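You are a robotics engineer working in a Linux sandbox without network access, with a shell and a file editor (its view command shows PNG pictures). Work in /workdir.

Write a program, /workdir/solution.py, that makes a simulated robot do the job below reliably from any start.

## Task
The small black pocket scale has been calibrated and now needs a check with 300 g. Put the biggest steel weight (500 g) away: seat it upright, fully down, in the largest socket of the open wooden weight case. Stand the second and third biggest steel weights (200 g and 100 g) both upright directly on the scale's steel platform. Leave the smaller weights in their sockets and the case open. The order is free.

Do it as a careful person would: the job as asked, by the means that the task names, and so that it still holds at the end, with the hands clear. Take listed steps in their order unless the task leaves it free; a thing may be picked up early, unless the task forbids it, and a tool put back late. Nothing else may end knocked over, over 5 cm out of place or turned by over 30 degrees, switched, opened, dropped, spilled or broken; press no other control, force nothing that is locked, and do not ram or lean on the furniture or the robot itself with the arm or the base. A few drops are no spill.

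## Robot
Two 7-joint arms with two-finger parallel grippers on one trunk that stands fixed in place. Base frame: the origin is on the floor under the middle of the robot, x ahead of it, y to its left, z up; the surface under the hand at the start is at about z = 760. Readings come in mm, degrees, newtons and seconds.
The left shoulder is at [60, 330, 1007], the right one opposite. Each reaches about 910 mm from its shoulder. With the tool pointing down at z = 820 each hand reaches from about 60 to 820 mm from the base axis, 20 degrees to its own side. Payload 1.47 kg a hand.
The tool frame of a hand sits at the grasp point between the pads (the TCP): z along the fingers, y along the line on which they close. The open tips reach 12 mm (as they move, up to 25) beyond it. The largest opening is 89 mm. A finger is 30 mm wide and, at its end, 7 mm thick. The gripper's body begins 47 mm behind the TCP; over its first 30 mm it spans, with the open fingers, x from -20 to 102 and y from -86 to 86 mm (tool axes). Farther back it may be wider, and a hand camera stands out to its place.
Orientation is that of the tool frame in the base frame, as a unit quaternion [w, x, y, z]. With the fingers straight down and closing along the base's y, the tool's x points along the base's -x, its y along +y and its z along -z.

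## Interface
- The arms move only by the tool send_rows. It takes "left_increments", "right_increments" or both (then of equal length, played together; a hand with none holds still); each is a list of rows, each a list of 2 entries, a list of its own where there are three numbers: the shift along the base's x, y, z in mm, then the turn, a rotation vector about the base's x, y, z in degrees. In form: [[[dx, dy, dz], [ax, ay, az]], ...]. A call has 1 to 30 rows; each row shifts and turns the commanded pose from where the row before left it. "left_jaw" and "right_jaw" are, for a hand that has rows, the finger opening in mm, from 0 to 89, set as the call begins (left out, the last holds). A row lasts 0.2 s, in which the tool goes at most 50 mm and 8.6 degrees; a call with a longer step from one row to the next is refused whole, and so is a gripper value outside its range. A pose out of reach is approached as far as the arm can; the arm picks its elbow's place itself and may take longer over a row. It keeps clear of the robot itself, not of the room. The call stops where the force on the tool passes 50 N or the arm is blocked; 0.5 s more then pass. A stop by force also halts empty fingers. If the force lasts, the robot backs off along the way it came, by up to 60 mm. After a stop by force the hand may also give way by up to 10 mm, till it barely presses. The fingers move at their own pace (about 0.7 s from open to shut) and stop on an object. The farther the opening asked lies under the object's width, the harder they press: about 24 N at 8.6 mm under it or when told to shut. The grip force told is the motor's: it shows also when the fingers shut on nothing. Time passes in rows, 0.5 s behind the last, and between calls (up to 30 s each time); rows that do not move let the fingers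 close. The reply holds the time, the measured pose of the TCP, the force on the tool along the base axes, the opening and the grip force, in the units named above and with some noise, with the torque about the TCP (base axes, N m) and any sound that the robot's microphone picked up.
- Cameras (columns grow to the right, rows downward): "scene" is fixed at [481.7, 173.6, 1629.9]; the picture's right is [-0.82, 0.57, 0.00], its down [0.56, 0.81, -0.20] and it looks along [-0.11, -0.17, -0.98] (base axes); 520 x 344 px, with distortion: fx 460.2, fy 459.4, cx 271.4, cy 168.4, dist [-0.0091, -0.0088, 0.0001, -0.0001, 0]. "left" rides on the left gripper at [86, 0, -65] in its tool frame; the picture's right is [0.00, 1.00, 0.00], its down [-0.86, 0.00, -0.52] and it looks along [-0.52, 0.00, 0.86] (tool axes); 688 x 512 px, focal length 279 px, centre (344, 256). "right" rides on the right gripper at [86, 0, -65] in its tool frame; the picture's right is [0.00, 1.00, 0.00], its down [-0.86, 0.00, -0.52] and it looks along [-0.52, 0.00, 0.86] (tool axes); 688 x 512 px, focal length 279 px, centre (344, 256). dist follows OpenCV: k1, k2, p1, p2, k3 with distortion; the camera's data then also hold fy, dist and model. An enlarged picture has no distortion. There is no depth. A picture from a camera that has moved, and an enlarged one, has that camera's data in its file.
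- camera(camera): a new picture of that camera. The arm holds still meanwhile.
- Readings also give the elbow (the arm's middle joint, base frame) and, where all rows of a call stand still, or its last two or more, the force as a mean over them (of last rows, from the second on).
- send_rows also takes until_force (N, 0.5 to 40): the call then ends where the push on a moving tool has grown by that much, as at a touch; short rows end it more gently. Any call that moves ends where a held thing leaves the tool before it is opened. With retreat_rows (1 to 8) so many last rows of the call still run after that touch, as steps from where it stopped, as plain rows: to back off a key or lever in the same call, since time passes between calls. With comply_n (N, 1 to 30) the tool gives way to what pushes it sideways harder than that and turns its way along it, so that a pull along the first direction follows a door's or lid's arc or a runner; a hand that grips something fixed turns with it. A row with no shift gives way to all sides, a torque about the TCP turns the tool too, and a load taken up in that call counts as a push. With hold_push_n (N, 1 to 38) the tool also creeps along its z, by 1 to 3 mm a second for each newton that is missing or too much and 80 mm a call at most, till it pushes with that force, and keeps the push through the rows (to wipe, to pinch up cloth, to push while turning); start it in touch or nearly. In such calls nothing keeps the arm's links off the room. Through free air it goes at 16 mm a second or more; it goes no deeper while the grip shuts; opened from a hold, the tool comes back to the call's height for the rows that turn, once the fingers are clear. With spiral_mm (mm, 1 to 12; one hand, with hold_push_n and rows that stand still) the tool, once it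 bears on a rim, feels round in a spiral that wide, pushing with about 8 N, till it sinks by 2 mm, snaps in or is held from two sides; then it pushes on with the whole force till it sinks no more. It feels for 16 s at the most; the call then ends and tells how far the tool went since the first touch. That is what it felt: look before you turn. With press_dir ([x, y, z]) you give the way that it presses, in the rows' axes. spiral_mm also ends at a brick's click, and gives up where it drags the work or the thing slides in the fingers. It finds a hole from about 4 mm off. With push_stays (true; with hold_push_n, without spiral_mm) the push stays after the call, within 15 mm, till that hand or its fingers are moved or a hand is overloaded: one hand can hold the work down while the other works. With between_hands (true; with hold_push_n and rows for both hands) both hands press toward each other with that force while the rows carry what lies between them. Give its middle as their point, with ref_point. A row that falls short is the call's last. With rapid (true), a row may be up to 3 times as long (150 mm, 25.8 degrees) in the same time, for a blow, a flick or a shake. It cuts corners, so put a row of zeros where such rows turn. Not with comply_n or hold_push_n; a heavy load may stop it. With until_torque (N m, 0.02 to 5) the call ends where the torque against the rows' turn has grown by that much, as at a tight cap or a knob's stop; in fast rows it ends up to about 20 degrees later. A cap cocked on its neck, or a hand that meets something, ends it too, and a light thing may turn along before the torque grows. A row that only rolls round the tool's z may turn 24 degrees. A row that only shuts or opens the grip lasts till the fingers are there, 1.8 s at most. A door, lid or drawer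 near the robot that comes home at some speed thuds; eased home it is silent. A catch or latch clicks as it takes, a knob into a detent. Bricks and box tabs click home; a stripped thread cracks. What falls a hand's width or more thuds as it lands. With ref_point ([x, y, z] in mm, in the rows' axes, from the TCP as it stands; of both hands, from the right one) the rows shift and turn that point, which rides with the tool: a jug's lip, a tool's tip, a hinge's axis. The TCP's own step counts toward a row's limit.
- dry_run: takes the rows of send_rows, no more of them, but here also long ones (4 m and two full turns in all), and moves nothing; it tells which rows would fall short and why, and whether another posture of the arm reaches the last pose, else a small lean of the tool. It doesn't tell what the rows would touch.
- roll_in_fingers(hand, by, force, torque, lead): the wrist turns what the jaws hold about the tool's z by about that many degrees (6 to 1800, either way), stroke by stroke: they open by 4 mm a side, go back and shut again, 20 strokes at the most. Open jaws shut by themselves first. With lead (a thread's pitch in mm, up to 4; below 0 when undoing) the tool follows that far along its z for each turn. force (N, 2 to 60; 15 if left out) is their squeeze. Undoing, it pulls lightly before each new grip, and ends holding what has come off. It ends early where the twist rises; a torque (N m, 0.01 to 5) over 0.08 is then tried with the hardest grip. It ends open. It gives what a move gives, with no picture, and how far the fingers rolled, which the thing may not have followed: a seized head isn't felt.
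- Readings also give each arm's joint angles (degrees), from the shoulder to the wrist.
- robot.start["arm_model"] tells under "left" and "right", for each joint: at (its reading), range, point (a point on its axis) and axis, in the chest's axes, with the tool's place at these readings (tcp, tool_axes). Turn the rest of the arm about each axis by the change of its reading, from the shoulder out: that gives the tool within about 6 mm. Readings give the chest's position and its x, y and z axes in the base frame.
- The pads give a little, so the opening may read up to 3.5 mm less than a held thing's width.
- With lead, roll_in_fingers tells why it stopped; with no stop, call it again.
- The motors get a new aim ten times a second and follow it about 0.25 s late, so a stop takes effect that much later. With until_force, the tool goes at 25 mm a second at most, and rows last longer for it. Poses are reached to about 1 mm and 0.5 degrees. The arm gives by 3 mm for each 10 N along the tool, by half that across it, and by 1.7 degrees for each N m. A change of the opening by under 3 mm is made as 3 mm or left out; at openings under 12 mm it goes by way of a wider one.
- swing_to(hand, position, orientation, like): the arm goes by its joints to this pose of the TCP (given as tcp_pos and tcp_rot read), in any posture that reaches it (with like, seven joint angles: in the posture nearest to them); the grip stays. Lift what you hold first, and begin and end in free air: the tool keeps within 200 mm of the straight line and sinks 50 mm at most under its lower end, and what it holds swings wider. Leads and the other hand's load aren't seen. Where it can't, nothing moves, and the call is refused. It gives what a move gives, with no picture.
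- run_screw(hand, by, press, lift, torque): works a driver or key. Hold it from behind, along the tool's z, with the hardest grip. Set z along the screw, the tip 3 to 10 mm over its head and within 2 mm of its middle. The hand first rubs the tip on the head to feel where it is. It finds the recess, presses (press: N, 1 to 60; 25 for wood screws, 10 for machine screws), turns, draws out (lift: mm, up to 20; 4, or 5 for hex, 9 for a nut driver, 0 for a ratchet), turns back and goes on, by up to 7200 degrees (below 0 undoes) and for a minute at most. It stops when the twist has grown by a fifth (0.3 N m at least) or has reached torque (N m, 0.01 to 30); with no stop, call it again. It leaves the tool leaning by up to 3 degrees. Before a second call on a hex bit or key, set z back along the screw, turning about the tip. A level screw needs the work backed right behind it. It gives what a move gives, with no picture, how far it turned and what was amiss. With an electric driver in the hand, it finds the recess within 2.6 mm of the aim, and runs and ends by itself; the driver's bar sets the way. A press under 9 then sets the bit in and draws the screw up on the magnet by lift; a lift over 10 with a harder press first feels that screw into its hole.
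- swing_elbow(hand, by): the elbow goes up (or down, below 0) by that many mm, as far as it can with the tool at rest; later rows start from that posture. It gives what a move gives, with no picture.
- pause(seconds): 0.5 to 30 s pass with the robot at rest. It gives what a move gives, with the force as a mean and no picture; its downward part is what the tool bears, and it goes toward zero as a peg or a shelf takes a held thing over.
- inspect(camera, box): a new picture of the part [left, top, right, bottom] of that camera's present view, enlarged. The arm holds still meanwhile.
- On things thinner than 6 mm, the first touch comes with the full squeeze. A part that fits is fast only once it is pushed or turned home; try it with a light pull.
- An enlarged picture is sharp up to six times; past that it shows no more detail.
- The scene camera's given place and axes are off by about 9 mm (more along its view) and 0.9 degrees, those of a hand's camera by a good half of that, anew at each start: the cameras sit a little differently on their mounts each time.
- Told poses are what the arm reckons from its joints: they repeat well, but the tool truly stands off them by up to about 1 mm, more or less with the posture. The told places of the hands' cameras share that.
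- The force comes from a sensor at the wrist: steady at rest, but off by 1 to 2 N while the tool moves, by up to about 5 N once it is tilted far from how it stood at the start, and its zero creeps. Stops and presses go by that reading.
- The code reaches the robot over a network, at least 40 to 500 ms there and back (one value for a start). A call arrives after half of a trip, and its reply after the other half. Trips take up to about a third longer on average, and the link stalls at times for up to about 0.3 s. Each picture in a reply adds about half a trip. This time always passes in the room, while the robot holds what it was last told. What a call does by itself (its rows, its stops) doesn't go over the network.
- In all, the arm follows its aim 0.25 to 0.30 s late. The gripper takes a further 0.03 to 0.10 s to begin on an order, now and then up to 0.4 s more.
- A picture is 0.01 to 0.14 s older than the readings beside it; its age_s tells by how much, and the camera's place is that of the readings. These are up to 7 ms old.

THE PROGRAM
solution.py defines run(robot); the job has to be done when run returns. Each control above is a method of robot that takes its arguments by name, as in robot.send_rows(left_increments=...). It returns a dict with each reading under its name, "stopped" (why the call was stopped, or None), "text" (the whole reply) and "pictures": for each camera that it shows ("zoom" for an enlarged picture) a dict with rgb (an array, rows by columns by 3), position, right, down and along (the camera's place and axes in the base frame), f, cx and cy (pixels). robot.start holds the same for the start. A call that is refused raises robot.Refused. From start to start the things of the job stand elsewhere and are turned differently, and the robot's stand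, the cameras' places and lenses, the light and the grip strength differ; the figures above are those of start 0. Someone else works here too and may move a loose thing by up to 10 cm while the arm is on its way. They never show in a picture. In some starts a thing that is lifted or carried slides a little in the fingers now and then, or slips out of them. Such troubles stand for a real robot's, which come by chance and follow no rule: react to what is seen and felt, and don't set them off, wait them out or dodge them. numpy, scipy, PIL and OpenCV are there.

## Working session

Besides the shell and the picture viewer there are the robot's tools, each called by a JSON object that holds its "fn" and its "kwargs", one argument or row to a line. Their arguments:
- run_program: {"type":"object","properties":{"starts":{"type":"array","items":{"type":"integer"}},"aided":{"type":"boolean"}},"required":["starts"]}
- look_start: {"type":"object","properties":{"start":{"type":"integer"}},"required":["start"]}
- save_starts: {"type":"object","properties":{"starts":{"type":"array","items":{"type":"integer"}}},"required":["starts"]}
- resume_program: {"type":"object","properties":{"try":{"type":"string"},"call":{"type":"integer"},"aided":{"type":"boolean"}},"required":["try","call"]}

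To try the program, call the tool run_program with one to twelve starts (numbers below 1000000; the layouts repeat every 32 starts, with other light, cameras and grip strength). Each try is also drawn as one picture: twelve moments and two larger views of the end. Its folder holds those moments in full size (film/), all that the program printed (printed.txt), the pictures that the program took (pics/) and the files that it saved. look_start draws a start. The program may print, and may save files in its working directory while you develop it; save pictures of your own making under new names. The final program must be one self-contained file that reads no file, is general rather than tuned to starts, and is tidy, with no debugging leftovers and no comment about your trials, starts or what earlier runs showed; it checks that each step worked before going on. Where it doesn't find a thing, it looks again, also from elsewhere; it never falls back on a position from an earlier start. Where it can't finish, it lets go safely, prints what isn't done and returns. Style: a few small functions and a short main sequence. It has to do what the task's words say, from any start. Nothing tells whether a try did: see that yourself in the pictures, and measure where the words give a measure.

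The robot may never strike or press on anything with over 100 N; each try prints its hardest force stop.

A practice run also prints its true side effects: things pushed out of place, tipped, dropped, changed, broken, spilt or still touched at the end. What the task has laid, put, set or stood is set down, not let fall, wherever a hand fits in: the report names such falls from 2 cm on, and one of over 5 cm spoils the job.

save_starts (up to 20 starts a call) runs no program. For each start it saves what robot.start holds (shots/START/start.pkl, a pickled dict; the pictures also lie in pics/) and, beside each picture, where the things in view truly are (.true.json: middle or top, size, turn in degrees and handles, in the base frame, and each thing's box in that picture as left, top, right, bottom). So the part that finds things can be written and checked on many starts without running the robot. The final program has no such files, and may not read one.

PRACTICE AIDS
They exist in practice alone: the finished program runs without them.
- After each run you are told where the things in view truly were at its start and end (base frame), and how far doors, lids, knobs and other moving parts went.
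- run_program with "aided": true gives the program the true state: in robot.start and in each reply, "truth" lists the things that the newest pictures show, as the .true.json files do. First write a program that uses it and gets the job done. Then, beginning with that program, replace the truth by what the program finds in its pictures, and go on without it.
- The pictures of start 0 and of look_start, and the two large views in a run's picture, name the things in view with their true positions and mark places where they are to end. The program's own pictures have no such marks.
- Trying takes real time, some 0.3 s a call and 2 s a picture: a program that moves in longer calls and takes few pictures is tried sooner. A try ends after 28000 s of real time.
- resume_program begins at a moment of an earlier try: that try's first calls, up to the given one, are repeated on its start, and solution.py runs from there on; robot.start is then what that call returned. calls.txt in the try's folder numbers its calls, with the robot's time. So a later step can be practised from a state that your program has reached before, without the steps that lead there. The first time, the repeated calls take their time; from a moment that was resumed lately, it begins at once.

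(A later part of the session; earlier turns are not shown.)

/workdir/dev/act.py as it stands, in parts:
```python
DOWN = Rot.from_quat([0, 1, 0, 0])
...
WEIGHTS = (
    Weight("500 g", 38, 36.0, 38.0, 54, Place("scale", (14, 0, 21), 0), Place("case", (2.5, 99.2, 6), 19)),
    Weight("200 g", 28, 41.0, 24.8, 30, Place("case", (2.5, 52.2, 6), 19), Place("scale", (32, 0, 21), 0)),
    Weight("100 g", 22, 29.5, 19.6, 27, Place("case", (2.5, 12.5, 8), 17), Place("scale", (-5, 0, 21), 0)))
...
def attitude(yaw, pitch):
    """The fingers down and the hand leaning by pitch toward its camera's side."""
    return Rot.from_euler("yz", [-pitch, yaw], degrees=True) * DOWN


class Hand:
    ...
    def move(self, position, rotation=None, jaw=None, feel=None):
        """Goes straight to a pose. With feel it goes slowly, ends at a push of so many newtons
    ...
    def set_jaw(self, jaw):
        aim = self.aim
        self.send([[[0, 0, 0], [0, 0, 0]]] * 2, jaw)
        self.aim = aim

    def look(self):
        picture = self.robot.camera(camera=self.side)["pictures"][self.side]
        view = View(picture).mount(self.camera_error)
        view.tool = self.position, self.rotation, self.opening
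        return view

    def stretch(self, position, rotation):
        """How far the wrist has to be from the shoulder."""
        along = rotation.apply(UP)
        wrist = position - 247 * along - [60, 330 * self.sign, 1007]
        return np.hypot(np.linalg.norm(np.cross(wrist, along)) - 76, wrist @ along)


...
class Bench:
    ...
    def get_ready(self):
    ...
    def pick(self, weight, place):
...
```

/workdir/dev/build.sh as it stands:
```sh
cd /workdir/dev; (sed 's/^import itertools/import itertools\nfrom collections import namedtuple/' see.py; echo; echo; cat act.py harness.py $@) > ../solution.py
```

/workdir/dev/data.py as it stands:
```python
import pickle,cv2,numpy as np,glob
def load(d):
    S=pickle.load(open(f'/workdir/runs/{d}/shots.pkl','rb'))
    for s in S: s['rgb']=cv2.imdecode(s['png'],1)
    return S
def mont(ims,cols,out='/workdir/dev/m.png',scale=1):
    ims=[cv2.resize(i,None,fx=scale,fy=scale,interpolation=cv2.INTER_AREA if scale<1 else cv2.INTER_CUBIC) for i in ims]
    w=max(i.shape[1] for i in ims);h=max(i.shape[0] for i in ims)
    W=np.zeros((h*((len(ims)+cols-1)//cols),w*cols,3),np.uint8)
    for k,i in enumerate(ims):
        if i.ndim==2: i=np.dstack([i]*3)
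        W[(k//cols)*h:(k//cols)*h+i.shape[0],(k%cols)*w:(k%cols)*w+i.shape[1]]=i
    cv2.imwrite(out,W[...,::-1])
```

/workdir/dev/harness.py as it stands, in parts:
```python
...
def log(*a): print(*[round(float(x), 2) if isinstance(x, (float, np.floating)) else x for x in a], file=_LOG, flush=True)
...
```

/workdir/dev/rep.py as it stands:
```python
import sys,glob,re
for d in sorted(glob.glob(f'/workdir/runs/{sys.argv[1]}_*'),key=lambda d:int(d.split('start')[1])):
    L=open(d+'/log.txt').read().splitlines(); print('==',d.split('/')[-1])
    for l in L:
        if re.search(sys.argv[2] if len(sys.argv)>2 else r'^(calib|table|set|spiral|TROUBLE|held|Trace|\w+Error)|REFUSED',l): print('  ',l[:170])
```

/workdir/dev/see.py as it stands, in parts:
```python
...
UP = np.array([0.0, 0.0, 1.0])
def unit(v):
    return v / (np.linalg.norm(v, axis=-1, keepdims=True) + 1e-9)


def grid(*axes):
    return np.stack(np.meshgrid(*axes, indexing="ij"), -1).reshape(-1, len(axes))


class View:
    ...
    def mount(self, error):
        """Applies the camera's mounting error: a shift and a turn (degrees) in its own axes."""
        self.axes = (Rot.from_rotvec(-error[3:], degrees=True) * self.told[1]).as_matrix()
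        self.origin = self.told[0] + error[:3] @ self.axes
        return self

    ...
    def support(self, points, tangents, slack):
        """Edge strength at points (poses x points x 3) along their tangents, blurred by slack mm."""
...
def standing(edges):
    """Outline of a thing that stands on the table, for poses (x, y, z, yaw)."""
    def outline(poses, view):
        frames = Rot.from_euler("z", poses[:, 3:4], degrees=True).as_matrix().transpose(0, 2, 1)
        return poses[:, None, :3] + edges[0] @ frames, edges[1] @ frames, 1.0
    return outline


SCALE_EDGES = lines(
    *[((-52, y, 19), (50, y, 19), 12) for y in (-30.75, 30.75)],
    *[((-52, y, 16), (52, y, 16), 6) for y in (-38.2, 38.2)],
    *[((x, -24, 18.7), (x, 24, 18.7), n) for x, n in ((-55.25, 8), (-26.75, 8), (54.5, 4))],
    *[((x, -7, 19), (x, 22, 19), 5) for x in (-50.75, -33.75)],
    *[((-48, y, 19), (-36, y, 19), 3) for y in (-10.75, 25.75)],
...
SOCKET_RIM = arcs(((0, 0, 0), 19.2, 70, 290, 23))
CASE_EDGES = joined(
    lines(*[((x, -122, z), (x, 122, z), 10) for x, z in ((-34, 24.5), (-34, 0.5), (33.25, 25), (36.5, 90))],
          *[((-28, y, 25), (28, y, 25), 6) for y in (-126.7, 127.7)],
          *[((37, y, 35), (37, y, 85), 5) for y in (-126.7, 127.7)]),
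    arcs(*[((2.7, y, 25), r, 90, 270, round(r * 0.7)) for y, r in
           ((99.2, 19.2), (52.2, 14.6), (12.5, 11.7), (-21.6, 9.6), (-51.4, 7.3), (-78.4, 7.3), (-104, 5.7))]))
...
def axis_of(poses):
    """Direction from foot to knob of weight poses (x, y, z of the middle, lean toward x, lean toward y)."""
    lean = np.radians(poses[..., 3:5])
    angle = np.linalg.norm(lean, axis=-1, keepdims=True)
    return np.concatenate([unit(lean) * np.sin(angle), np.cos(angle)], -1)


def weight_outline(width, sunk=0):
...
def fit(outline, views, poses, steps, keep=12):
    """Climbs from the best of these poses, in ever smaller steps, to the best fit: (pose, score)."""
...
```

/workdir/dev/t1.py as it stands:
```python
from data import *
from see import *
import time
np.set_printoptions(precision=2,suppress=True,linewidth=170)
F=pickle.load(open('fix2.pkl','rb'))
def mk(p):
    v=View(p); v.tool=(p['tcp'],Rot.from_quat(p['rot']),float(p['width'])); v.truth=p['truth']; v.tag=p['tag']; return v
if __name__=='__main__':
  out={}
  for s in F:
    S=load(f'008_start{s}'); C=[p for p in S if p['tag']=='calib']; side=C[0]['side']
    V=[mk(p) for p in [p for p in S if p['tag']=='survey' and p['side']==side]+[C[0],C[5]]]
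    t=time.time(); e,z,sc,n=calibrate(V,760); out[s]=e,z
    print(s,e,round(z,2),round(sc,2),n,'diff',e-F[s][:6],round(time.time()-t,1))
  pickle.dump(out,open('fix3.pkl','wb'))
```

```bash
cd /workdir/dev; cat > t12.py <<'E'
from t1 import *
scale,case=standing(SCALE_EDGES),standing(CASE_EDGES)
n=[12,12,6,6,8,8,4,5,5,3,3,4,4]; names='in- in+ out- out+ front mid back lcd0 lcd1 lcdy- lcdy+ footfront outback'.split()
def parts(v,p):
    pts,tan,_=scale(p[None],v); s=v.support(pts,tan,0)[0]; return np.array([x.mean() for x in np.split(s,np.cumsum(n)[:-1])])
print(names)
for run,cov,tr in (('012_start8',(935,216),(570,92)),('012_start30',(885,216),(520,139)),('012_start15',(768,216),(403,150)),('012_start4',(885,216),(520,248))):
    A=load(run)
    for k,p in enumerate(A[:5]):
        v=mk(p)
        for nm,c,sp in (('cover',cov,140),('true',tr,20)):
            o=np.arange(-sp,sp+1,7.0); G=grid(c[0]+o,c[1]+o,[760],np.arange(-180,180,9))
            q,sc=fit(scale,[v],G,(6,6,0,6),20)
            if sc>0.7: print(run[4:],k,nm,q[[0,1,3]].round(),round(sc,2),parts(v,q).round(1))
E
python t12.py | awk '/cover/ || NR==1 || / [01] true/'
```

```text
['in-', 'in+', 'out-', 'out+', 'front', 'mid', 'back', 'lcd0', 'lcd1', 'lcdy-', 'lcdy+', 'footfront', 'outback']
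start8 0 cover [907. 206. -98.] 0.88 [ 1.2  1.4  0.3  1.3  1.5  0.7  0.8  0.8 -0.1 -0.1  1.1  0.4  0.2]
start8 0 true [565.  84.  -0.] 0.91 [0.8 1.3 1.1 0.3 1.6 0.2 0.7 0.7 1.2 0.7 1.  1.4 0.3]
start8 1 cover [ 912.  198. -100.] 0.9 [ 0.9  1.6  0.3  1.2  1.3  0.7  0.3  1.4  0.   0.1  1.2 -0.   1.1]
start8 1 true [573.  88.  -1.] 1.04 [1.5 0.8 0.  0.6 1.6 0.9 1.1 1.1 1.4 0.4 0.9 1.6 1.2]
start8 2 cover [910. 204. -98.] 0.87 [ 1.2  1.4  0.2  1.2  1.4  0.7  1.   0.8 -0.  -0.   0.6  0.8  0.1]
start8 3 cover [910. 197. -97.] 0.83 [ 1.1  1.4  0.1  1.2  1.3  0.8  1.3  0.7 -0.1  0.2  0.4 -0.1  0.2]
start8 4 cover [ 906.  200. -101.] 0.8 [ 0.7  1.4  0.4  1.2  1.3  0.8  1.   0.7 -0.   0.1  1.3 -0.2  0.1]
start30 0 cover [ 859.  264. -100.] 0.91 [ 1.   1.6  0.2  1.4  1.6  0.8  0.8  0.3 -0.1 -0.1  1.3  1.   0.2]
start30 0 true [519. 138.   1.] 1.22 [1.2 1.6 1.5 1.3 1.7 0.2 0.8 1.2 1.1 0.9 1.  1.8 0.9]
start30 1 cover [865. 237. -99.] 0.91 [1.  1.6 0.1 1.4 1.4 0.9 0.5 1.1 0.1 0.2 0.9 0.  0.7]
start30 1 true [525. 127.  -1.] 1.17 [1.6 0.8 0.1 1.  1.6 1.2 1.3 1.3 1.6 0.5 1.  1.6 1.5]
start30 2 cover [854. 261. -98.] 0.94 [ 1.2  1.5  0.2  1.6  1.7  0.6  1.5  0.9 -0.1  0.   0.7  0.2  0.1]
start15 0 cover [858. 217. -98.] 0.86 [ 1.2  1.3  0.4  1.3  1.5  0.8  0.7  0.7 -0.1 -0.1  0.9  0.5  0.2]
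start15 0 true [397. 153.   0.] 1.24 [0.9 1.5 1.4 1.3 1.5 1.  1.  1.1 1.4 1.1 1.2 1.6 1.4]
start15 1 cover [ 876.  187. -102.] 0.91 [ 1.   1.6  0.3  1.1  1.4  0.8  0.4  1.2 -0.   0.1  1.4 -0.1  1.1]
start15 1 true [416. 133.  -0.] 0.76 [1.7 0.2 0.2 0.6 0.8 0.6 1.5 0.6 1.  0.5 0.  0.7 0.8]
start15 2 cover [850. 216. -98.] 0.88 [ 1.1  1.3  0.5  1.3  1.2  0.4  1.2  1.3 -0.1 -0.1  1.1  0.5  0.1]
start15 3 cover [847. 209. -99.] 0.83 [ 1.1  1.4  0.4  1.2  1.3  0.6  1.1  1.1  0.  -0.   1.1 -0.3  0.2]
start15 4 cover [841. 212. -98.] 0.76 [ 0.7  1.3  0.7  1.   1.2  0.5  1.1  1.2 -0.   0.1  1.1 -0.3  0.2]
start4 0 cover [885. 175. -97.] 0.93 [ 0.5  1.8  1.3  1.3  1.8  0.5  1.5  0.3 -0.1 -0.   1.4  0.2  0.1]
start4 0 true [527. 254.   1.] 1.33 [ 1.5  1.4  1.6  1.5  1.8  1.3 -0.1  1.3  1.5  0.6  1.2  2.   0.2]
start4 1 cover [ 868.  160. -100.] 0.87 [ 0.8  1.5  0.3  1.3  1.4  0.8  0.3  1.2 -0.   0.1  1.  -0.   1.3]
start4 2 cover [885. 175. -97.] 0.93 [ 0.6  1.8  1.5  1.5  1.8  0.6  1.2  0.2 -0.2 -0.   1.4  0.2  0.1]
start4 3 cover [883. 173. -96.] 1.0 [ 0.6  1.8  1.5  1.4  1.9  0.6  1.4  0.3 -0.1 -0.   1.2  0.5  0.4]
start4 4 cover [880. 174. -98.] 0.96 [ 0.7  1.8  1.5  1.6  1.7  0.5  0.7  0.2 -0.1 -0.   1.5  0.8  0.1]
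```

```bash
cd /workdir/dev; cat > t13.py <<'E'
from t1 import *
import glob,re
F3=pickle.load(open('fix3.pkl','rb'))
scale,case=standing(SCALE_EDGES),standing(CASE_EDGES)
W='calibration weight'
items=[]
for s in (1,2,3,5,7,16,29):
    S=load(f'008_start{s}'); e,z=F3[s]; V={p['tag']:mk(p).mount(e) for p in S if p['side']!='scene'}
    items.append((f'o{s}',V['over38'],V['near38'],V['grip38'].tool[0],V['lower38'],V['calib']))
for d in ['011_start0']+[f'012_start{s}' for s in (1,4,6,9,10,15,30)]:
    S=load(d); L=open(f'../runs/{d}/log.txt').read()
    e=np.array(re.search(r'calib \w+ \d+ \[(.*?)\]',L)[1].split(),float)
    g=np.array(eval(re.search(r"(\[.*?\]) F .*_jaw': 0.0",L)[1]))
    k=9 if d.endswith('30') else 8
    if d.startswith('011'): continue
    items.append((d[9:],mk(S[6]).mount(e),mk(S[7]).mount(e),g,mk(S[k]).mount(e),mk(S[4]).mount(e)))
pickle.dump(items,open('items.pkl','wb'))
o=weight_outline(38); R=[]
for nm,over,near,g,low,cal in items:
    T=over.truth; ts=T['pocket scale platform']['c']-[14,0,21]
    q,_=fit(scale,[over,near,cal],np.r_[ts,0],(2,2,2,1)); z=q[2]
    c=T[W]['c']; p,_=fit(o,[near],np.r_[c[:2],z+21+33.06,0,0],(1.5,1.5,0,0,0))
    kin=p[:3]-g+low.tool[0]
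    tw=low.truth[W]['c']; tsock=low.truth['five hundred gram socket']['c']
    rim,sr=fit(standing(SOCKET_RIM),[low],np.r_[tsock[:2],z+25,0],(1.5,1.5,0,0))
    G=grid(kin[0]+np.arange(-4,5,2.),[kin[1]],kin[2]+np.arange(-8,5,2.),[0],[0])
    p5,s5=fit(o,[low],G,(1.5,1.5,1.5,2,2)); f5=p5[:3]-33.06*axis_of(p5)
    p3,s3=fit(o,[low],G,(1.5,1.5,1.5,0,0))
    true=(tw-tsock)[:2]
    r=np.r_[(kin-rim[:3])[:2]-true,(f5-rim[:3])[:2]-true,(p3[:3]-rim[:3])[:2]-true,kin[2]-z-(tw[2]-760),p5[2]-z-(tw[2]-760),p3[2]-z-(tw[2]-760),(rim[:2]-tsock[:2])-(q[:2]-ts[:2])]
    R.append(r); print(f'{nm:4}',r,round(sr,2),round(s5,2))
print('kin xy, 5dof xy, 3dof xy, dz kin,5,3, rim'); print(np.mean(R,0)); print(np.std(R,0))
E
python t13.py
```

```text
o1   [-0.05  0.76 -0.66 -0.74 -0.04 -0.29 -0.34  0.84 -0.07 -0.51 -0.18] 1.04 0.83
o2   [-0.11 -0.73  0.85 -0.17  0.79 -0.01  0.06 -0.44 -0.72 -0.99 -0.19] 1.17 0.93
o3   [ 0.58  0.12  1.72  0.27  1.59  0.18 -0.44 -1.84 -2.08 -1.69 -0.07] 1.12 0.81
o5   [ 0.12  0.51 -0.48  0.15 -0.47  0.06 -0.24  0.91  0.27 -0.82 -0.01] 1.17 0.91
o7   [ 0.28  0.49 -0.77  0.47 -0.44  0.41 -0.04  1.5   0.75  0.01 -0.01] 1.2 0.78
o16  [ 0.73 -0.3   0.89  0.44  0.96  0.21 -0.14 -0.67 -0.59 -1.24 -0.3 ] 1.35 0.8
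o29  [-0.24 -1.1  -0.01  0.06 -0.08 -0.03  0.46  0.52  0.37 -0.69 -0.14] 1.22 0.82
1    [ 0.21  0.63  0.55  0.66  0.46  0.63  4.56  0.05 -0.21 -0.79  0.31] 1.06 0.87
4    [ 0.4  -0.05  0.04 -0.06  0.07 -0.18  0.46  0.87  0.55 -0.53 -0.17] 1.19 0.76
6    [ 0.43 -0.31 -0.54 -0.53 -0.53 -0.39 -0.24  1.22  0.82 -0.27  0.16] 1.31 0.89
9    [ 0.24  1.27  1.19  0.64  1.26  0.57 -0.94 -0.86 -0.79 -0.45 -0.37] 1.33 0.78
10   [-0.43 -0.75  0.62  0.28  0.72 -0.03 -0.14 -0.47 -0.59 -0.23  0.13] 1.24 0.82
15   [ 0.18  0.16 -0.08  0.33 -0.5  -0.06  4.06  0.57  0.35 -1.33 -0.31] 1.09 0.79
30   [-0.19  0.35  0.48 -0.08  0.18 -0.48  0.16  0.09 -0.08 -0.78 -0.53] 1.3 0.9
kin xy, 5dof xy, 3dof xy, dz kin,5,3, rim
[ 0.15  0.08  0.27  0.12  0.28  0.04  0.52  0.16 -0.14 -0.74 -0.12]
[0.32 0.64 0.72 0.4  0.67 0.32 1.59 0.9  0.75 0.45 0.22]
```

```bash
cd /workdir; python - <<'E'
import pickle,numpy as np
s=pickle.load(open('shots/0/start.pkl','rb'))
for j in s['arm_model']['left'].items(): print(str(j)[:1500])
print([j['range'] for j in s['arm_model']['right']['joints']] if 'joints' in s['arm_model']['right'] else '')
E
grep -h "joint angles" runs/011_start0/log.txt | head -2; head -c 1500 runs/012_start9/calls.txt; ls runs/012_start9; grep TRUE runs/012_start9/log.txt | grep calib | tail -4
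```

```text
('at', [73.85, -39.29, -43.71, 128.02, -26.14, 83.28, -139.36])
('range', [[-175.0, 175.0], [-116.0, 118.0], [-175.0, 175.0], [-3.0, 181.0], [-175.0, 175.0], [-95.0, 178.0], [-175.0, 175.0]])
('point', [[60.0, 330.0, 0.0], [60.0, 330.0, 0.0], [8.4, 508.2, 226.8], [51.4, 490.1, 250.8], [338.0, 289.3, 280.1], [338.0, 289.3, 280.1], [395.8, 239.8, 183.2]])
('axis', [[0.0, 0.0, -1.0], [0.9605, 0.2782, 0.0], [0.1761, -0.6082, -0.774], [0.5455, 0.7148, -0.4375], [-0.754, 0.6465, 0.1161], [0.651, 0.7591, 0.0001], [-0.0007, 0.0005, 1.0]])
('slides', [False, False, False, False, False, False, False])
('tcp', [395.9, 239.7, 33.4])
('tool_axes', [[-1.0, -0.0004, -0.0007], [-0.0004, 1.0, -0.0005], [0.0007, -0.0005, -1.0]])

left_joint angles: [72.7, 25.5, -38.4, 118.9, 14.5, 3
1 1.7 s send_rows
2 2.0 s camera
3 3.8 s send_rows
4 4.1 s camera
5 21.5 s send_rows
6 23.5 s send_rows
7 23.8 s camera
8 25.9 s send_rows
9 26.2 s camera
10 28.0 s send_rows
11 28.3 s camera
12 32.0 s send_rows
13 32.4 s camera
14 34.0 s send_rows
15 34.4 s camera
16 36.2 s send_rows
17 36.6 s camera
18 37.9 s send_rows
19 40.1 s send_rows
20 41.8 s send_rows
21 43.3 s send_rows
22 51.0 s send_rows
23 51.3 s camera
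24 53.1 s send_rows
25 55.0 s send_rows
26 72.4 s send_rows
27 73.6 s send_rows
28 74.0 s camera
29 75.8 s send_rows
30 77.5 s send_rows
31 95.0 s send_rows
32 96.2 s send_rows
33 96.5 s camera
34 98.3 s send_rows
35 98.6 s camera
36 100.5 s send_rows
37 100.8 s camera
38 102.6 s send_rows
39 102.9 s camera
40 104.7 s send_rows
41 106.3 s send_rows
42 106.6 s camera
43 108.1 s send_rows
44 108.4 s camera
45 110.2 s send_rows
46 110.6 s camera
calls.txt
film
film.png
log.txt
pics
printed.txt
shots.pkl
solution.py
      TRUE calibration weight [ 666. -106.  825.] -91.0 25
      TRUE calibration weight [ 661. -106.  824.] -91.0 25
      TRUE calibration weight [ 661. -108.  898.] -91.0 25
      TRUE calibration weight [667. -87. 805.] -32.0 71
```

```bash
cd /workdir/dev; cat > exp1.py <<'E'

def _run(robot):
    bench = Bench(robot); bench.get_ready(); hand = bench.hand
    for weight in (WEIGHTS[0]._replace(pinch=54, held=33.5, opening=50), WEIGHTS[1], WEIGHTS[2]):
        bench.pick(weight, weight.home)
        p0 = hand.aim[0].copy(); G = p0 + 15 * hand.aim[1].apply(UP)
        G = G + [-0, 0, 90]
        for pitch in (15, 30, 45, 55, 15):
            R = attitude(0, pitch); hand.move(G - 15 * R.apply(UP), R); hand.look()
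            log("PITCH", weight.name, pitch, {k[:5]: v["tilt"] for k, v in _T.items() if k.endswith(("calibration weight", "hundred gram weight"))})
        hand.move(p0, attitude(0, 15))
        hand.move(p0 - [0, 0, {38: 17, 28: 32, 22: 30}[weight.width]], feel=6); hand.set_jaw(hand.opening + 5); hand.move(p0 + [0, 0, 30])
E
sh build.sh exp1.py
```

```text
(no output)
```

{"fn": "run_program", "kwargs": {
  "starts": [0],
  "aided": true
}}

```text
start 0: the program ran to its end; ended at 89 s after 81 calls; force stops 0; side effects: none; picture: runs/013_start0/film.png
truly, at the start (base frame, mm): calibration weight middle [534.0, 196.0, 814.0], turned -90.0 degrees; five hundred gram socket top [523.0, 25.0, 766.0], turned -90.0 degrees; two hundred gram weight middle [523.0, -22.0, 790.0], turned -109.0 degrees; pocket scale platform top [534.0, 196.0, 781.0], turned -90.0 degrees; hundred gram weight middle [523.0, -62.0, 788.0], turned -98.0 degrees; tare key middle [471.0, 176.0, 780.0], slid to -0.0 (shut 0.0, open 1.0); mode key middle [478.0, 176.0, 780.0], slid to -0.0 (shut 0.0, open 1.0); power key middle [484.0, 176.0, 779.0], slid to -0.0 (shut 0.0, open 1.0); pocket scale middle [520.0, 196.0, 771.0], turned -90.0 degrees; case hook middle [481.0, -57.0, 775.0], turned to 70.0 degrees (shut 0.0, open 70.0); weight case lid middle [591.0, -74.0, 820.0], turned to 92.0 degrees (shut 0.0, open 92.0); fifty gram weight middle [523.0, -96.0, 787.0], turned -87.0 degrees; twenty gram weight middle [523.0, -125.0, 787.0], turned -76.0 degrees; weight case middle [520.0, -74.0, 773.0], turned -90.0 degrees; twenty gram weight middle [523.0, -152.0, 787.0], turned -65.0 degrees; weighing dish middle [655.0, 325.0, 771.0], turned -90.0 degrees
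truly, at the end (base frame, mm): calibration weight middle [524.0, 197.0, 814.0], turned -89.0 degrees; five hundred gram socket top [523.0, 25.0, 766.0], turned -90.0 degrees; two hundred gram weight middle [523.0, -21.0, 790.0], turned -110.0 degrees; pocket scale platform top [534.0, 196.0, 781.0], turned -90.0 degrees; hundred gram weight middle [524.0, -61.0, 788.0], turned -98.0 degrees; weight case lid middle [591.0, -74.0, 820.0], turned to 92.0 degrees (shut 0.0, open 92.0); fifty gram weight middle [523.0, -96.0, 787.0], turned -87.0 degrees; weight case middle [520.0, -74.0, 773.0], turned -90.0 degrees; case hook middle [481.0, -57.0, 775.0], turned to 70.0 degrees (shut 0.0, open 70.0); twenty gram weight middle [523.0, -125.0, 787.0], turned -76.0 degrees; twenty gram weight middle [523.0, -152.0, 787.0], turned -65.0 degrees; ten gram weight middle [523.0, -178.0, 787.0], turned -54.0 degrees; mode key middle [478.0, 176.0, 779.0], slid to -0.0 (shut 0.0, open 1.0); tester slider middle [644.0, -287.0, 777.0], slid to 0.0 (shut 0.0, open 20.0); pocket scale middle [520.0, 196.0, 771.0], turned -90.0 degrees; woven mat middle [780.0, 30.0, 761.0], its own corners [[615.0, 260.0, 761.0], [615.0, -200.0, 761.0], [945.0, -200.0, 761.0], [945.0, 260.0, 761.0]], 100% lying open
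truly, parts that move: tare key slides from 0 (shut) to 1 (open) mm: -0 at the start, -0 to -0 on the way, -0 at the end; mode key slides from 0 (shut) to 1 (open) mm: -0 at the start, -0 to -0 on the way, -0 at the end; power key slides from 0 (shut) to 1 (open) mm: -0 at the start, -0 to -0 on the way, -0 at the end; case hook turns from 0 (shut) to 70 (open) degrees: 70 at the start, 70 to 70 on the way, 70 at the end; weight case lid turns from 0 (shut) to 92 (open) degrees: 92 at the start, 92 to 92 on the way, 92 at the end; tester slider slides from 0 (shut) to 20 (open) mm: 0 at the start, 0 to 0 on the way, 0 at the end
```

```bash
cd /workdir/dev; python rep.py 013 'PITCH|Trouble|Error'
```

```text
== 013_start0
   PITCH 500 g 15 {'calib': 0, 'two h': 0, 'hundr': 0}
   PITCH 500 g 30 {'calib': 14, 'two h': 0, 'hundr': 0}
   PITCH 500 g 45 {'calib': 27, 'two h': 0, 'hundr': 0}
   PITCH 500 g 55 {'calib': 35, 'two h': 0, 'hundr': 0}
   PITCH 500 g 15 {'calib': 7, 'two h': 0, 'hundr': 0}
   PITCH 200 g 15 {'calib': 0, 'two h': 0, 'hundr': 0}
   PITCH 200 g 30 {'calib': 0, 'two h': 15, 'hundr': 0}
   PITCH 200 g 45 {'calib': 0, 'two h': 30, 'hundr': 0}
   PITCH 200 g 55 {'calib': 0, 'two h': 40, 'hundr': 0}
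   PITCH 200 g 15 {'calib': 0, 'two h': 0, 'hundr': 0}
   PITCH 100 g 15 {'calib': 0, 'two h': 0, 'hundr': 1}
   PITCH 100 g 30 {'calib': 0, 'two h': 0, 'hundr': 16}
   PITCH 100 g 45 {'calib': 0, 'two h': 0, 'hundr': 31}
   PITCH 100 g 55 {'calib': 0, 'two h': 0, 'hundr': 41}
   PITCH 100 g 15 {'calib': 0, 'two h': 0, 'hundr': 1}
```

```bash
cd /workdir/dev; cat > exp2.py <<'E'

def turn_rows(p0, R0, p1, R1, extra, n):
    z0, z1 = R0.apply(UP), R1.apply(UP)
    tilt = unit(np.cross(z0, z1)) * np.arccos(np.clip(z0 @ z1, -1, 1))
    roll = ((Rot.from_rotvec(tilt) * R0).inv() * R1).as_rotvec()[2] + np.radians(extra)
    Rs = [Rot.from_rotvec(tilt * t) * R0 * Rot.from_rotvec(UP * roll * t) for t in np.linspace(0, 1, n + 1)]
    return [[((p1 - p0) / n).tolist(), (b * a.inv()).as_rotvec(degrees=True).tolist()] for a, b in zip(Rs, Rs[1:])], np.degrees(roll)
def _run(robot):
    hands = [Hand(robot, s) for s in ("left", "right")]
    first = True
    for hand, other in (hands, hands[::-1]):
        other.move(np.array([300, 450 * other.sign, 1100.]), DOWN)
        for x, y in ((403, 65), (520, 110), (570, 180), (620, 70)) if hand.sign > 0 else ((670, -20), (620, -100), (470, -60)):
            R0 = attitude(0, 15); P = np.array([x, y, 925.])
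            hand.move(P - [34, 0, 0], R0); J = robot.last[hand.side + "_joint angles"]
            log("AT", hand.side, x, y, J)
            for pitch, yaws in ((-60, (120, 150, 180, 210, 240)), (0, range(0, 360, 45))):
                line = []
                for yaw in yaws:
                    R1 = attitude(yaw, pitch); p1 = P - 15 * R1.apply(UP)
                    _, roll = turn_rows(*hand.aim, p1, R1, 0, 1)
                    extra = 360 * round(-(J[6] - roll) / 360) * -1
                    rows, roll = turn_rows(*hand.aim, p1, R1, extra, 12)
                    rows += [[[0, 0, -130], [0, 0, 0]], [[0, 0, 130], [0, 0, 0]]]
                    back, _ = turn_rows(p1, R1, P - [34, 0, 0], attitude(0, 30), 0, 1), None
                    e2 = 360 * round((-roll - back[1]) / 360)
                    rows += turn_rows(p1, R1, P - [34, 0, 0], attitude(0, 30), e2, 12)[0]
                    r = robot.robot.dry_run(**{hand.side + "_increments": rows})
                    keys = {k: v for k, v in r.items() if k not in ("text", "pictures", "stopped", "truth")}
                    if first or ("short" in r["text"] and yaw == 180): log("TEXT", keys, r["text"][:600]); first = False
                    line.append((yaw, round(roll), str([v for k, v in keys.items() if "short" in k])[:60] if any("short" in k for k in keys) else "ok"))
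                log("DRY", pitch, line, round(hand.stretch(P, attitude(0, 0))))
E
sh build.sh exp2.py
```

```text
(no output)
```

{"fn": "run_program", "kwargs": {
  "starts": [0],
  "aided": true
}}

```text
start 0: the program ran to its end; ended at 29 s after 100 calls; force stops 0; side effects: none; picture: runs/014_start0/film.png
truly, at the start (base frame, mm): calibration weight middle [534.0, 196.0, 814.0], turned -90.0 degrees; five hundred gram socket top [523.0, 25.0, 766.0], turned -90.0 degrees; two hundred gram weight middle [523.0, -22.0, 790.0], turned -109.0 degrees; pocket scale platform top [534.0, 196.0, 781.0], turned -90.0 degrees; hundred gram weight middle [523.0, -62.0, 788.0], turned -98.0 degrees; tare key middle [471.0, 176.0, 780.0], slid to -0.0 (shut 0.0, open 1.0); mode key middle [478.0, 176.0, 780.0], slid to -0.0 (shut 0.0, open 1.0); power key middle [484.0, 176.0, 779.0], slid to -0.0 (shut 0.0, open 1.0); pocket scale middle [520.0, 196.0, 771.0], turned -90.0 degrees; case hook middle [481.0, -57.0, 775.0], turned to 70.0 degrees (shut 0.0, open 70.0); weight case lid middle [591.0, -74.0, 820.0], turned to 92.0 degrees (shut 0.0, open 92.0); fifty gram weight middle [523.0, -96.0, 787.0], turned -87.0 degrees; twenty gram weight middle [523.0, -125.0, 787.0], turned -76.0 degrees; weight case middle [520.0, -74.0, 773.0], turned -90.0 degrees; twenty gram weight middle [523.0, -152.0, 787.0], turned -65.0 degrees; weighing dish middle [655.0, 325.0, 771.0], turned -90.0 degrees
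truly, at the end (base frame, mm): calibration weight middle [534.0, 196.0, 814.0], turned -90.0 degrees; five hundred gram socket top [523.0, 25.0, 766.0], turned -90.0 degrees; two hundred gram weight middle [523.0, -22.0, 790.0], turned -109.0 degrees; pocket scale platform top [534.0, 196.0, 781.0], turned -90.0 degrees; hundred gram weight middle [523.0, -62.0, 788.0], turned -98.0 degrees; case hook middle [481.0, -57.0, 775.0], turned to 70.0 degrees (shut 0.0, open 70.0); fifty gram weight middle [523.0, -96.0, 787.0], turned -87.0 degrees; weight case middle [520.0, -74.0, 773.0], turned -90.0 degrees; twenty gram weight middle [523.0, -125.0, 787.0], turned -76.0 degrees; weight case lid middle [591.0, -74.0, 820.0], turned to 92.0 degrees (shut 0.0, open 92.0); twenty gram weight middle [523.0, -152.0, 787.0], turned -65.0 degrees; ten gram weight middle [523.0, -178.0, 787.0], turned -54.0 degrees; tare key middle [471.0, 176.0, 780.0], slid to -0.0 (shut 0.0, open 1.0); mode key middle [478.0, 176.0, 780.0], slid to -0.0 (shut 0.0, open 1.0); power key middle [484.0, 176.0, 779.0], slid to -0.0 (shut 0.0, open 1.0); pocket scale middle [520.0, 196.0, 771.0], turned -90.0 degrees
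truly, parts that move: tare key slides from 0 (shut) to 1 (open) mm: -0 at the start, -0 to -0 on the way, -0 at the end; mode key slides from 0 (shut) to 1 (open) mm: -0 at the start, -0 to -0 on the way, -0 at the end; power key slides from 0 (shut) to 1 (open) mm: -0 at the start, -0 to -0 on the way, -0 at the end; case hook turns from 0 (shut) to 70 (open) degrees: 70 at the start, 70 to 70 on the way, 70 at the end; weight case lid turns from 0 (shut) to 92 (open) degrees: 92 at the start, 92 to 92 on the way, 92 at the end; tester slider slides from 0 (shut) to 20 (open) mm: 0 at the start, 0 to 0 on the way, 0 at the end
```

```bash
cd /workdir/runs; grep -v 'TRUE\|send_' 014_start0/log.txt | cut -c1-560 | head -40
```

```text
AT left 403 65 [80.5, -18.9, -34.3, 142.9, -30.1, 46.5, -113.3]
TEXT {'every row is in reach': ''} every row is in reach
DRY -60 [(120, -127, 'ok'), (150, -154, 'ok'), (180, -180, 'ok'), (210, -206, 'ok'), (240, -233, 'ok')] 394
DRY 0 [(0, 0, 'ok'), (45, -45, 'ok'), (90, -90, 'ok'), (135, -135, 'ok'), (180, -180, 'ok'), (225, -225, 'ok'), (270, -270, 'ok'), (315, 45, 'ok')] 394
AT left 520 110 [81.3, -5.1, -50.9, 131.9, -17.9, 39.7, -137.2]
DRY -60 [(120, -127, 'ok'), (150, -154, 'ok'), (180, -180, 'ok'), (210, -206, 'ok'), (240, -233, 'ok')] 464
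DRY 0 [(0, 0, 'ok'), (45, -45, 'ok'), (90, -90, 'ok'), (135, -135, 'ok'), (180, -180, 'ok'), (225, -225, 'ok'), (270, -270, 'ok'), (315, -315, 'ok')] 464
AT left 570 180 [76.2, -0.9, -57.2, 129.4, -9.1, 37.4, -154.4]
DRY -60 [(120, -127, 'ok'), (150, -154, 'ok'), (180, -180, 'ok'), (210, -206, 'ok'), (240, -233, 'ok')] 485
DRY 0 [(0, 0, 'ok'), (45, -45, 'ok'), (90, -90, 'ok'), (135, -135, 'ok'), (180, -180, 'ok'), (225, -225, 'ok'), (270, -270, 'ok'), (315, -315, 'ok')] 485
AT left 620 70 [71.9, 22.4, -48.3, 108.1, 14.0, 43.9, -161.1]
DRY -60 [(120, -127, 'ok'), (150, -154, 'ok'), (180, -180, 'ok'), (210, -206, 'ok'), (240, -233, 'ok')] 566
DRY 0 [(0, 0, 'ok'), (45, -45, 'ok'), (90, -90, 'ok'), (135, -135, 'ok'), (180, -180, 'ok'), (225, -225, 'ok'), (270, -270, 'ok'), (315, -315, 'ok')] 566
AT right 670 -20 [66.7, 38.2, -47.9, 88.2, 25.8, 52.5, -164.9]
TEXT {'right hand would fall short': 'row 6, 7, 8, 9, 10, 11, 12, 13, 14, 15, 16, 17, 18, 19, 20 (row 6: joint 7 at its end (1 is at the shoulder); short by 2.0 mm and 17.0 degrees; another posture of the arm reaches the last pose)'} right hand would fall short: row 6, 7, 8, 9, 10, 11, 12, 13, 14, 15, 16, 17, 18, 19, 20 (row 6: joint 7 at its end (1 is at the shoulder); short by 2.0 mm and 17.0 degrees; another posture of the arm reaches the last pose)
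DRY -60 [(120, -127, "['row 7, 8, 9, 10, 11, 12, 13, 14, 15, 16, 17, 18, 19 (row 7"), (150, -154, "['row 6, 7, 8, 9, 10, 11, 12, 13, 14, 15, 16, 17, 18, 19, 20"), (180, -180, "['row 6, 7, 8, 9, 10, 11, 12, 13, 14, 15, 16, 17, 18, 19, 20"), (210, -206, "['row 5, 6, 7, 8, 9, 10, 11, 12, 13, 14, 15, 16, 17, 18, 19,"), (240, -233, "['row 4, 5, 6, 7, 8, 9, 10, 11, 12, 13, 14, 15, 16, 17, 18, ")] 630
TEXT {'right hand would fall short': 'row 4, 5, 6, 7, 8, 9, 10, 11, 12, 13, 14, 15, 16, 17, 18, 19, 20, 21, 22 (row 4: joint 7 at its end (1 is at the shoulder); short by 1.0 mm and 4.0 degrees; another posture of the arm reaches the last pose)'} right hand would fall short: row 4, 5, 6, 7, 8, 9, 10, 11, 12, 13, 14, 15, 16, 17, 18, 19, 20, 21, 22 (row 4: joint 7 at its end (1 is at the shoulder); short by 1.0 mm and 4.0 degrees; another posture of the arm reaches the last pose)
DRY 0 [(0, 0, 'ok'), (45, -45, "['row 14 (row 14: joint 7 at its end (1 is at the shoulder);"), (90, -90, "['row 8, 9, 10, 11, 12, 13, 14, 15, 16, 17, 18 (row 8: joint"), (135, -135, "['row 6, 7, 8, 9, 10, 11, 12, 13, 14, 15, 16, 17, 18, 19, 20"), (180, -180, "['row 4, 5, 6, 7, 8, 9, 10, 11, 12, 13, 14, 15, 16, 17, 18, "), (225, -225, "['row 4, 5, 6, 7, 8, 9, 10, 11, 12, 13, 14, 15, 16, 17, 18, "), (270, -270, "['row 3, 4, 5, 6, 7, 8, 9, 10, 11 (row 3: joint 7 at its end"), (315, -315, "['row 3, 4, 5, 6, 7, 8, 9 (row 3: joint 7 at its end (1 is a")] 630
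AT right 620 -100 [75.7, 21.5, -54.9, 111.9, 16.9, 42.4, -166.3]
TEXT {'right hand would fall short': 'row 6, 7, 8, 9, 10, 11, 12, 13, 14, 15, 16, 17, 18, 19, 20 (row 6: joint 7 at its end (1 is at the shoulder); short by 2.0 mm and 14.0 degrees; another posture of the arm reaches the last pose)'} right hand would fall short: row 6, 7, 8, 9, 10, 11, 12, 13, 14, 15, 16, 17, 18, 19, 20 (row 6: joint 7 at its end (1 is at the shoulder); short by 2.0 mm and 14.0 degrees; another posture of the arm reaches the last pose)
DRY -60 [(120, -127, "['row 7, 8, 9, 10, 11, 12, 13, 14, 15, 16, 17, 18, 19 (row 7"), (150, -154, "['row 7, 8, 9, 10, 11, 12, 13, 14, 15, 16, 17, 18, 19 (row 7"), (180, -180, "['row 6, 7, 8, 9, 10, 11, 12, 13, 14, 15, 16, 17, 18, 19, 20"), (210, -206, "['row 5, 6, 7, 8, 9, 10, 11, 12, 13, 14, 15, 16, 17, 18, 19,"), (240, -233, "['row 4, 5, 6, 7, 8, 9, 10, 11, 12, 13, 14, 15, 16, 17, 18, ")] 555
TEXT {'right hand would fall short': 'row 5, 6, 7, 8, 9, 10, 11, 12, 13, 14, 15, 16, 17, 18, 19, 20, 21, 22 (row 5: joint 7 at its end (1 is at the shoulder); short by 3.0 mm and 15.0 degrees; another posture of the arm reaches the last pose)'} right hand would fall short: row 5, 6, 7, 8, 9, 10, 11, 12, 13, 14, 15, 16, 17, 18, 19, 20, 21, 22 (row 5: joint 7 at its end (1 is at the shoulder); short by 3.0 mm and 15.0 degrees; another posture of the arm reaches the last pose)
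DRY 0 [(0, 0, 'ok'), (45, -45, 'ok'), (90, -90, "['row 9, 10, 11, 12, 13, 14, 15, 16, 17, 18 (row 9: joint 7 "), (135, -135, "['row 6, 7, 8, 9, 10, 11, 12, 13, 14, 15, 16, 17, 18, 19, 20"), (180, -180, "['row 5, 6, 7, 8, 9, 10, 11, 12, 13, 14, 15, 16, 17, 18, 19,"), (225, -225, "['row 4, 5, 6, 7, 8, 9, 10, 11, 12, 13, 14, 15, 16, 17, 18, "), (270, -270, "['row 3, 4, 5, 6, 7, 8, 9, 10, 11 (row 3: joint 7 at its end"), (315, -315, "['row 3, 4, 5, 6, 7, 8, 9, 24, 25, 26 (row 3: joint 7 at its")] 555
AT right 470 -60 [97.4, -10.7, -57.3, 133.7, -27.5, 43.2, -121.6]
TEXT {'right hand would fall short': 'row 7, 8, 9, 10, 11, 12, 13, 14, 15, 16, 17, 18, 19 (row 7: joint 7 at its end (1 is at the shoulder); short by 1.0 mm and 7.0 degrees; another posture of the arm reaches the last pose)'} right hand would fall short: row 7, 8, 9, 10, 11, 12, 13, 14, 15, 16, 17, 18, 19 (row 7: joint 7 at its end (1 is at the shoulder); short by 1.0 mm and 7.0 degrees; another posture of the arm reaches the last pose)
DRY -60 [(120, -127, "['row 9, 10, 11, 12, 13, 14, 15, 16, 17 (row 9: joint 7 at i"), (150, -154, "['row 8, 9, 10, 11, 12, 13, 14, 15, 16, 17, 18 (row 8: joint"), (180, -180, "['row 7, 8, 9, 10, 11, 12, 13, 14, 15, 16, 17, 18, 19 (row 7"), (210, -206, "['row 6, 7, 8, 9, 10, 11, 12, 13, 14, 15, 16, 17 (row 6: joi"), (240, -233, "['row 5, 6, 7, 8, 9, 10, 11, 12, 13, 14, 15, 16, 17, 18, 19,")] 447
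TEXT {'right hand would fall short': 'row 6, 7, 8, 9, 10, 11, 12, 13, 14, 15, 16, 17, 18, 19, 20 (row 6: joint 7 at its end (1 is at the shoulder); short by 2.0 mm and 8.0 degrees; another posture of the arm reaches the last pose)'} right hand would fall short: row 6, 7, 8, 9, 10, 11, 12, 13, 14, 15, 16, 17, 18, 19, 20 (row 6: joint 7 at its end (1 is at the shoulder); short by 2.0 mm and 8.0 degrees; another posture of the arm reaches the last pose)
DRY 0 [(0, 0, 'ok'), (45, -45, 'ok'), (90, -90, "['row 11, 12, 13, 14, 15 (row 11: joint 7 at its end (1 is a"), (135, -135, "['row 8, 9, 10, 11, 12, 13, 14, 15, 16, 17, 18, 19 (row 8: j"), (180, -180, "['row 6, 7, 8, 9, 10, 11, 12, 13, 14, 15, 16, 17, 18, 19, 20"), (225, -225, "['row 5, 6, 7, 8, 9, 10, 11, 12, 13, 14, 15, 16, 17, 18, 19,"), (270, -270, "['row 4, 5, 6, 7, 8, 9, 10, 11, 12 (row 4: joint 7 at its en"), (315, 45, 'ok')] 447
```

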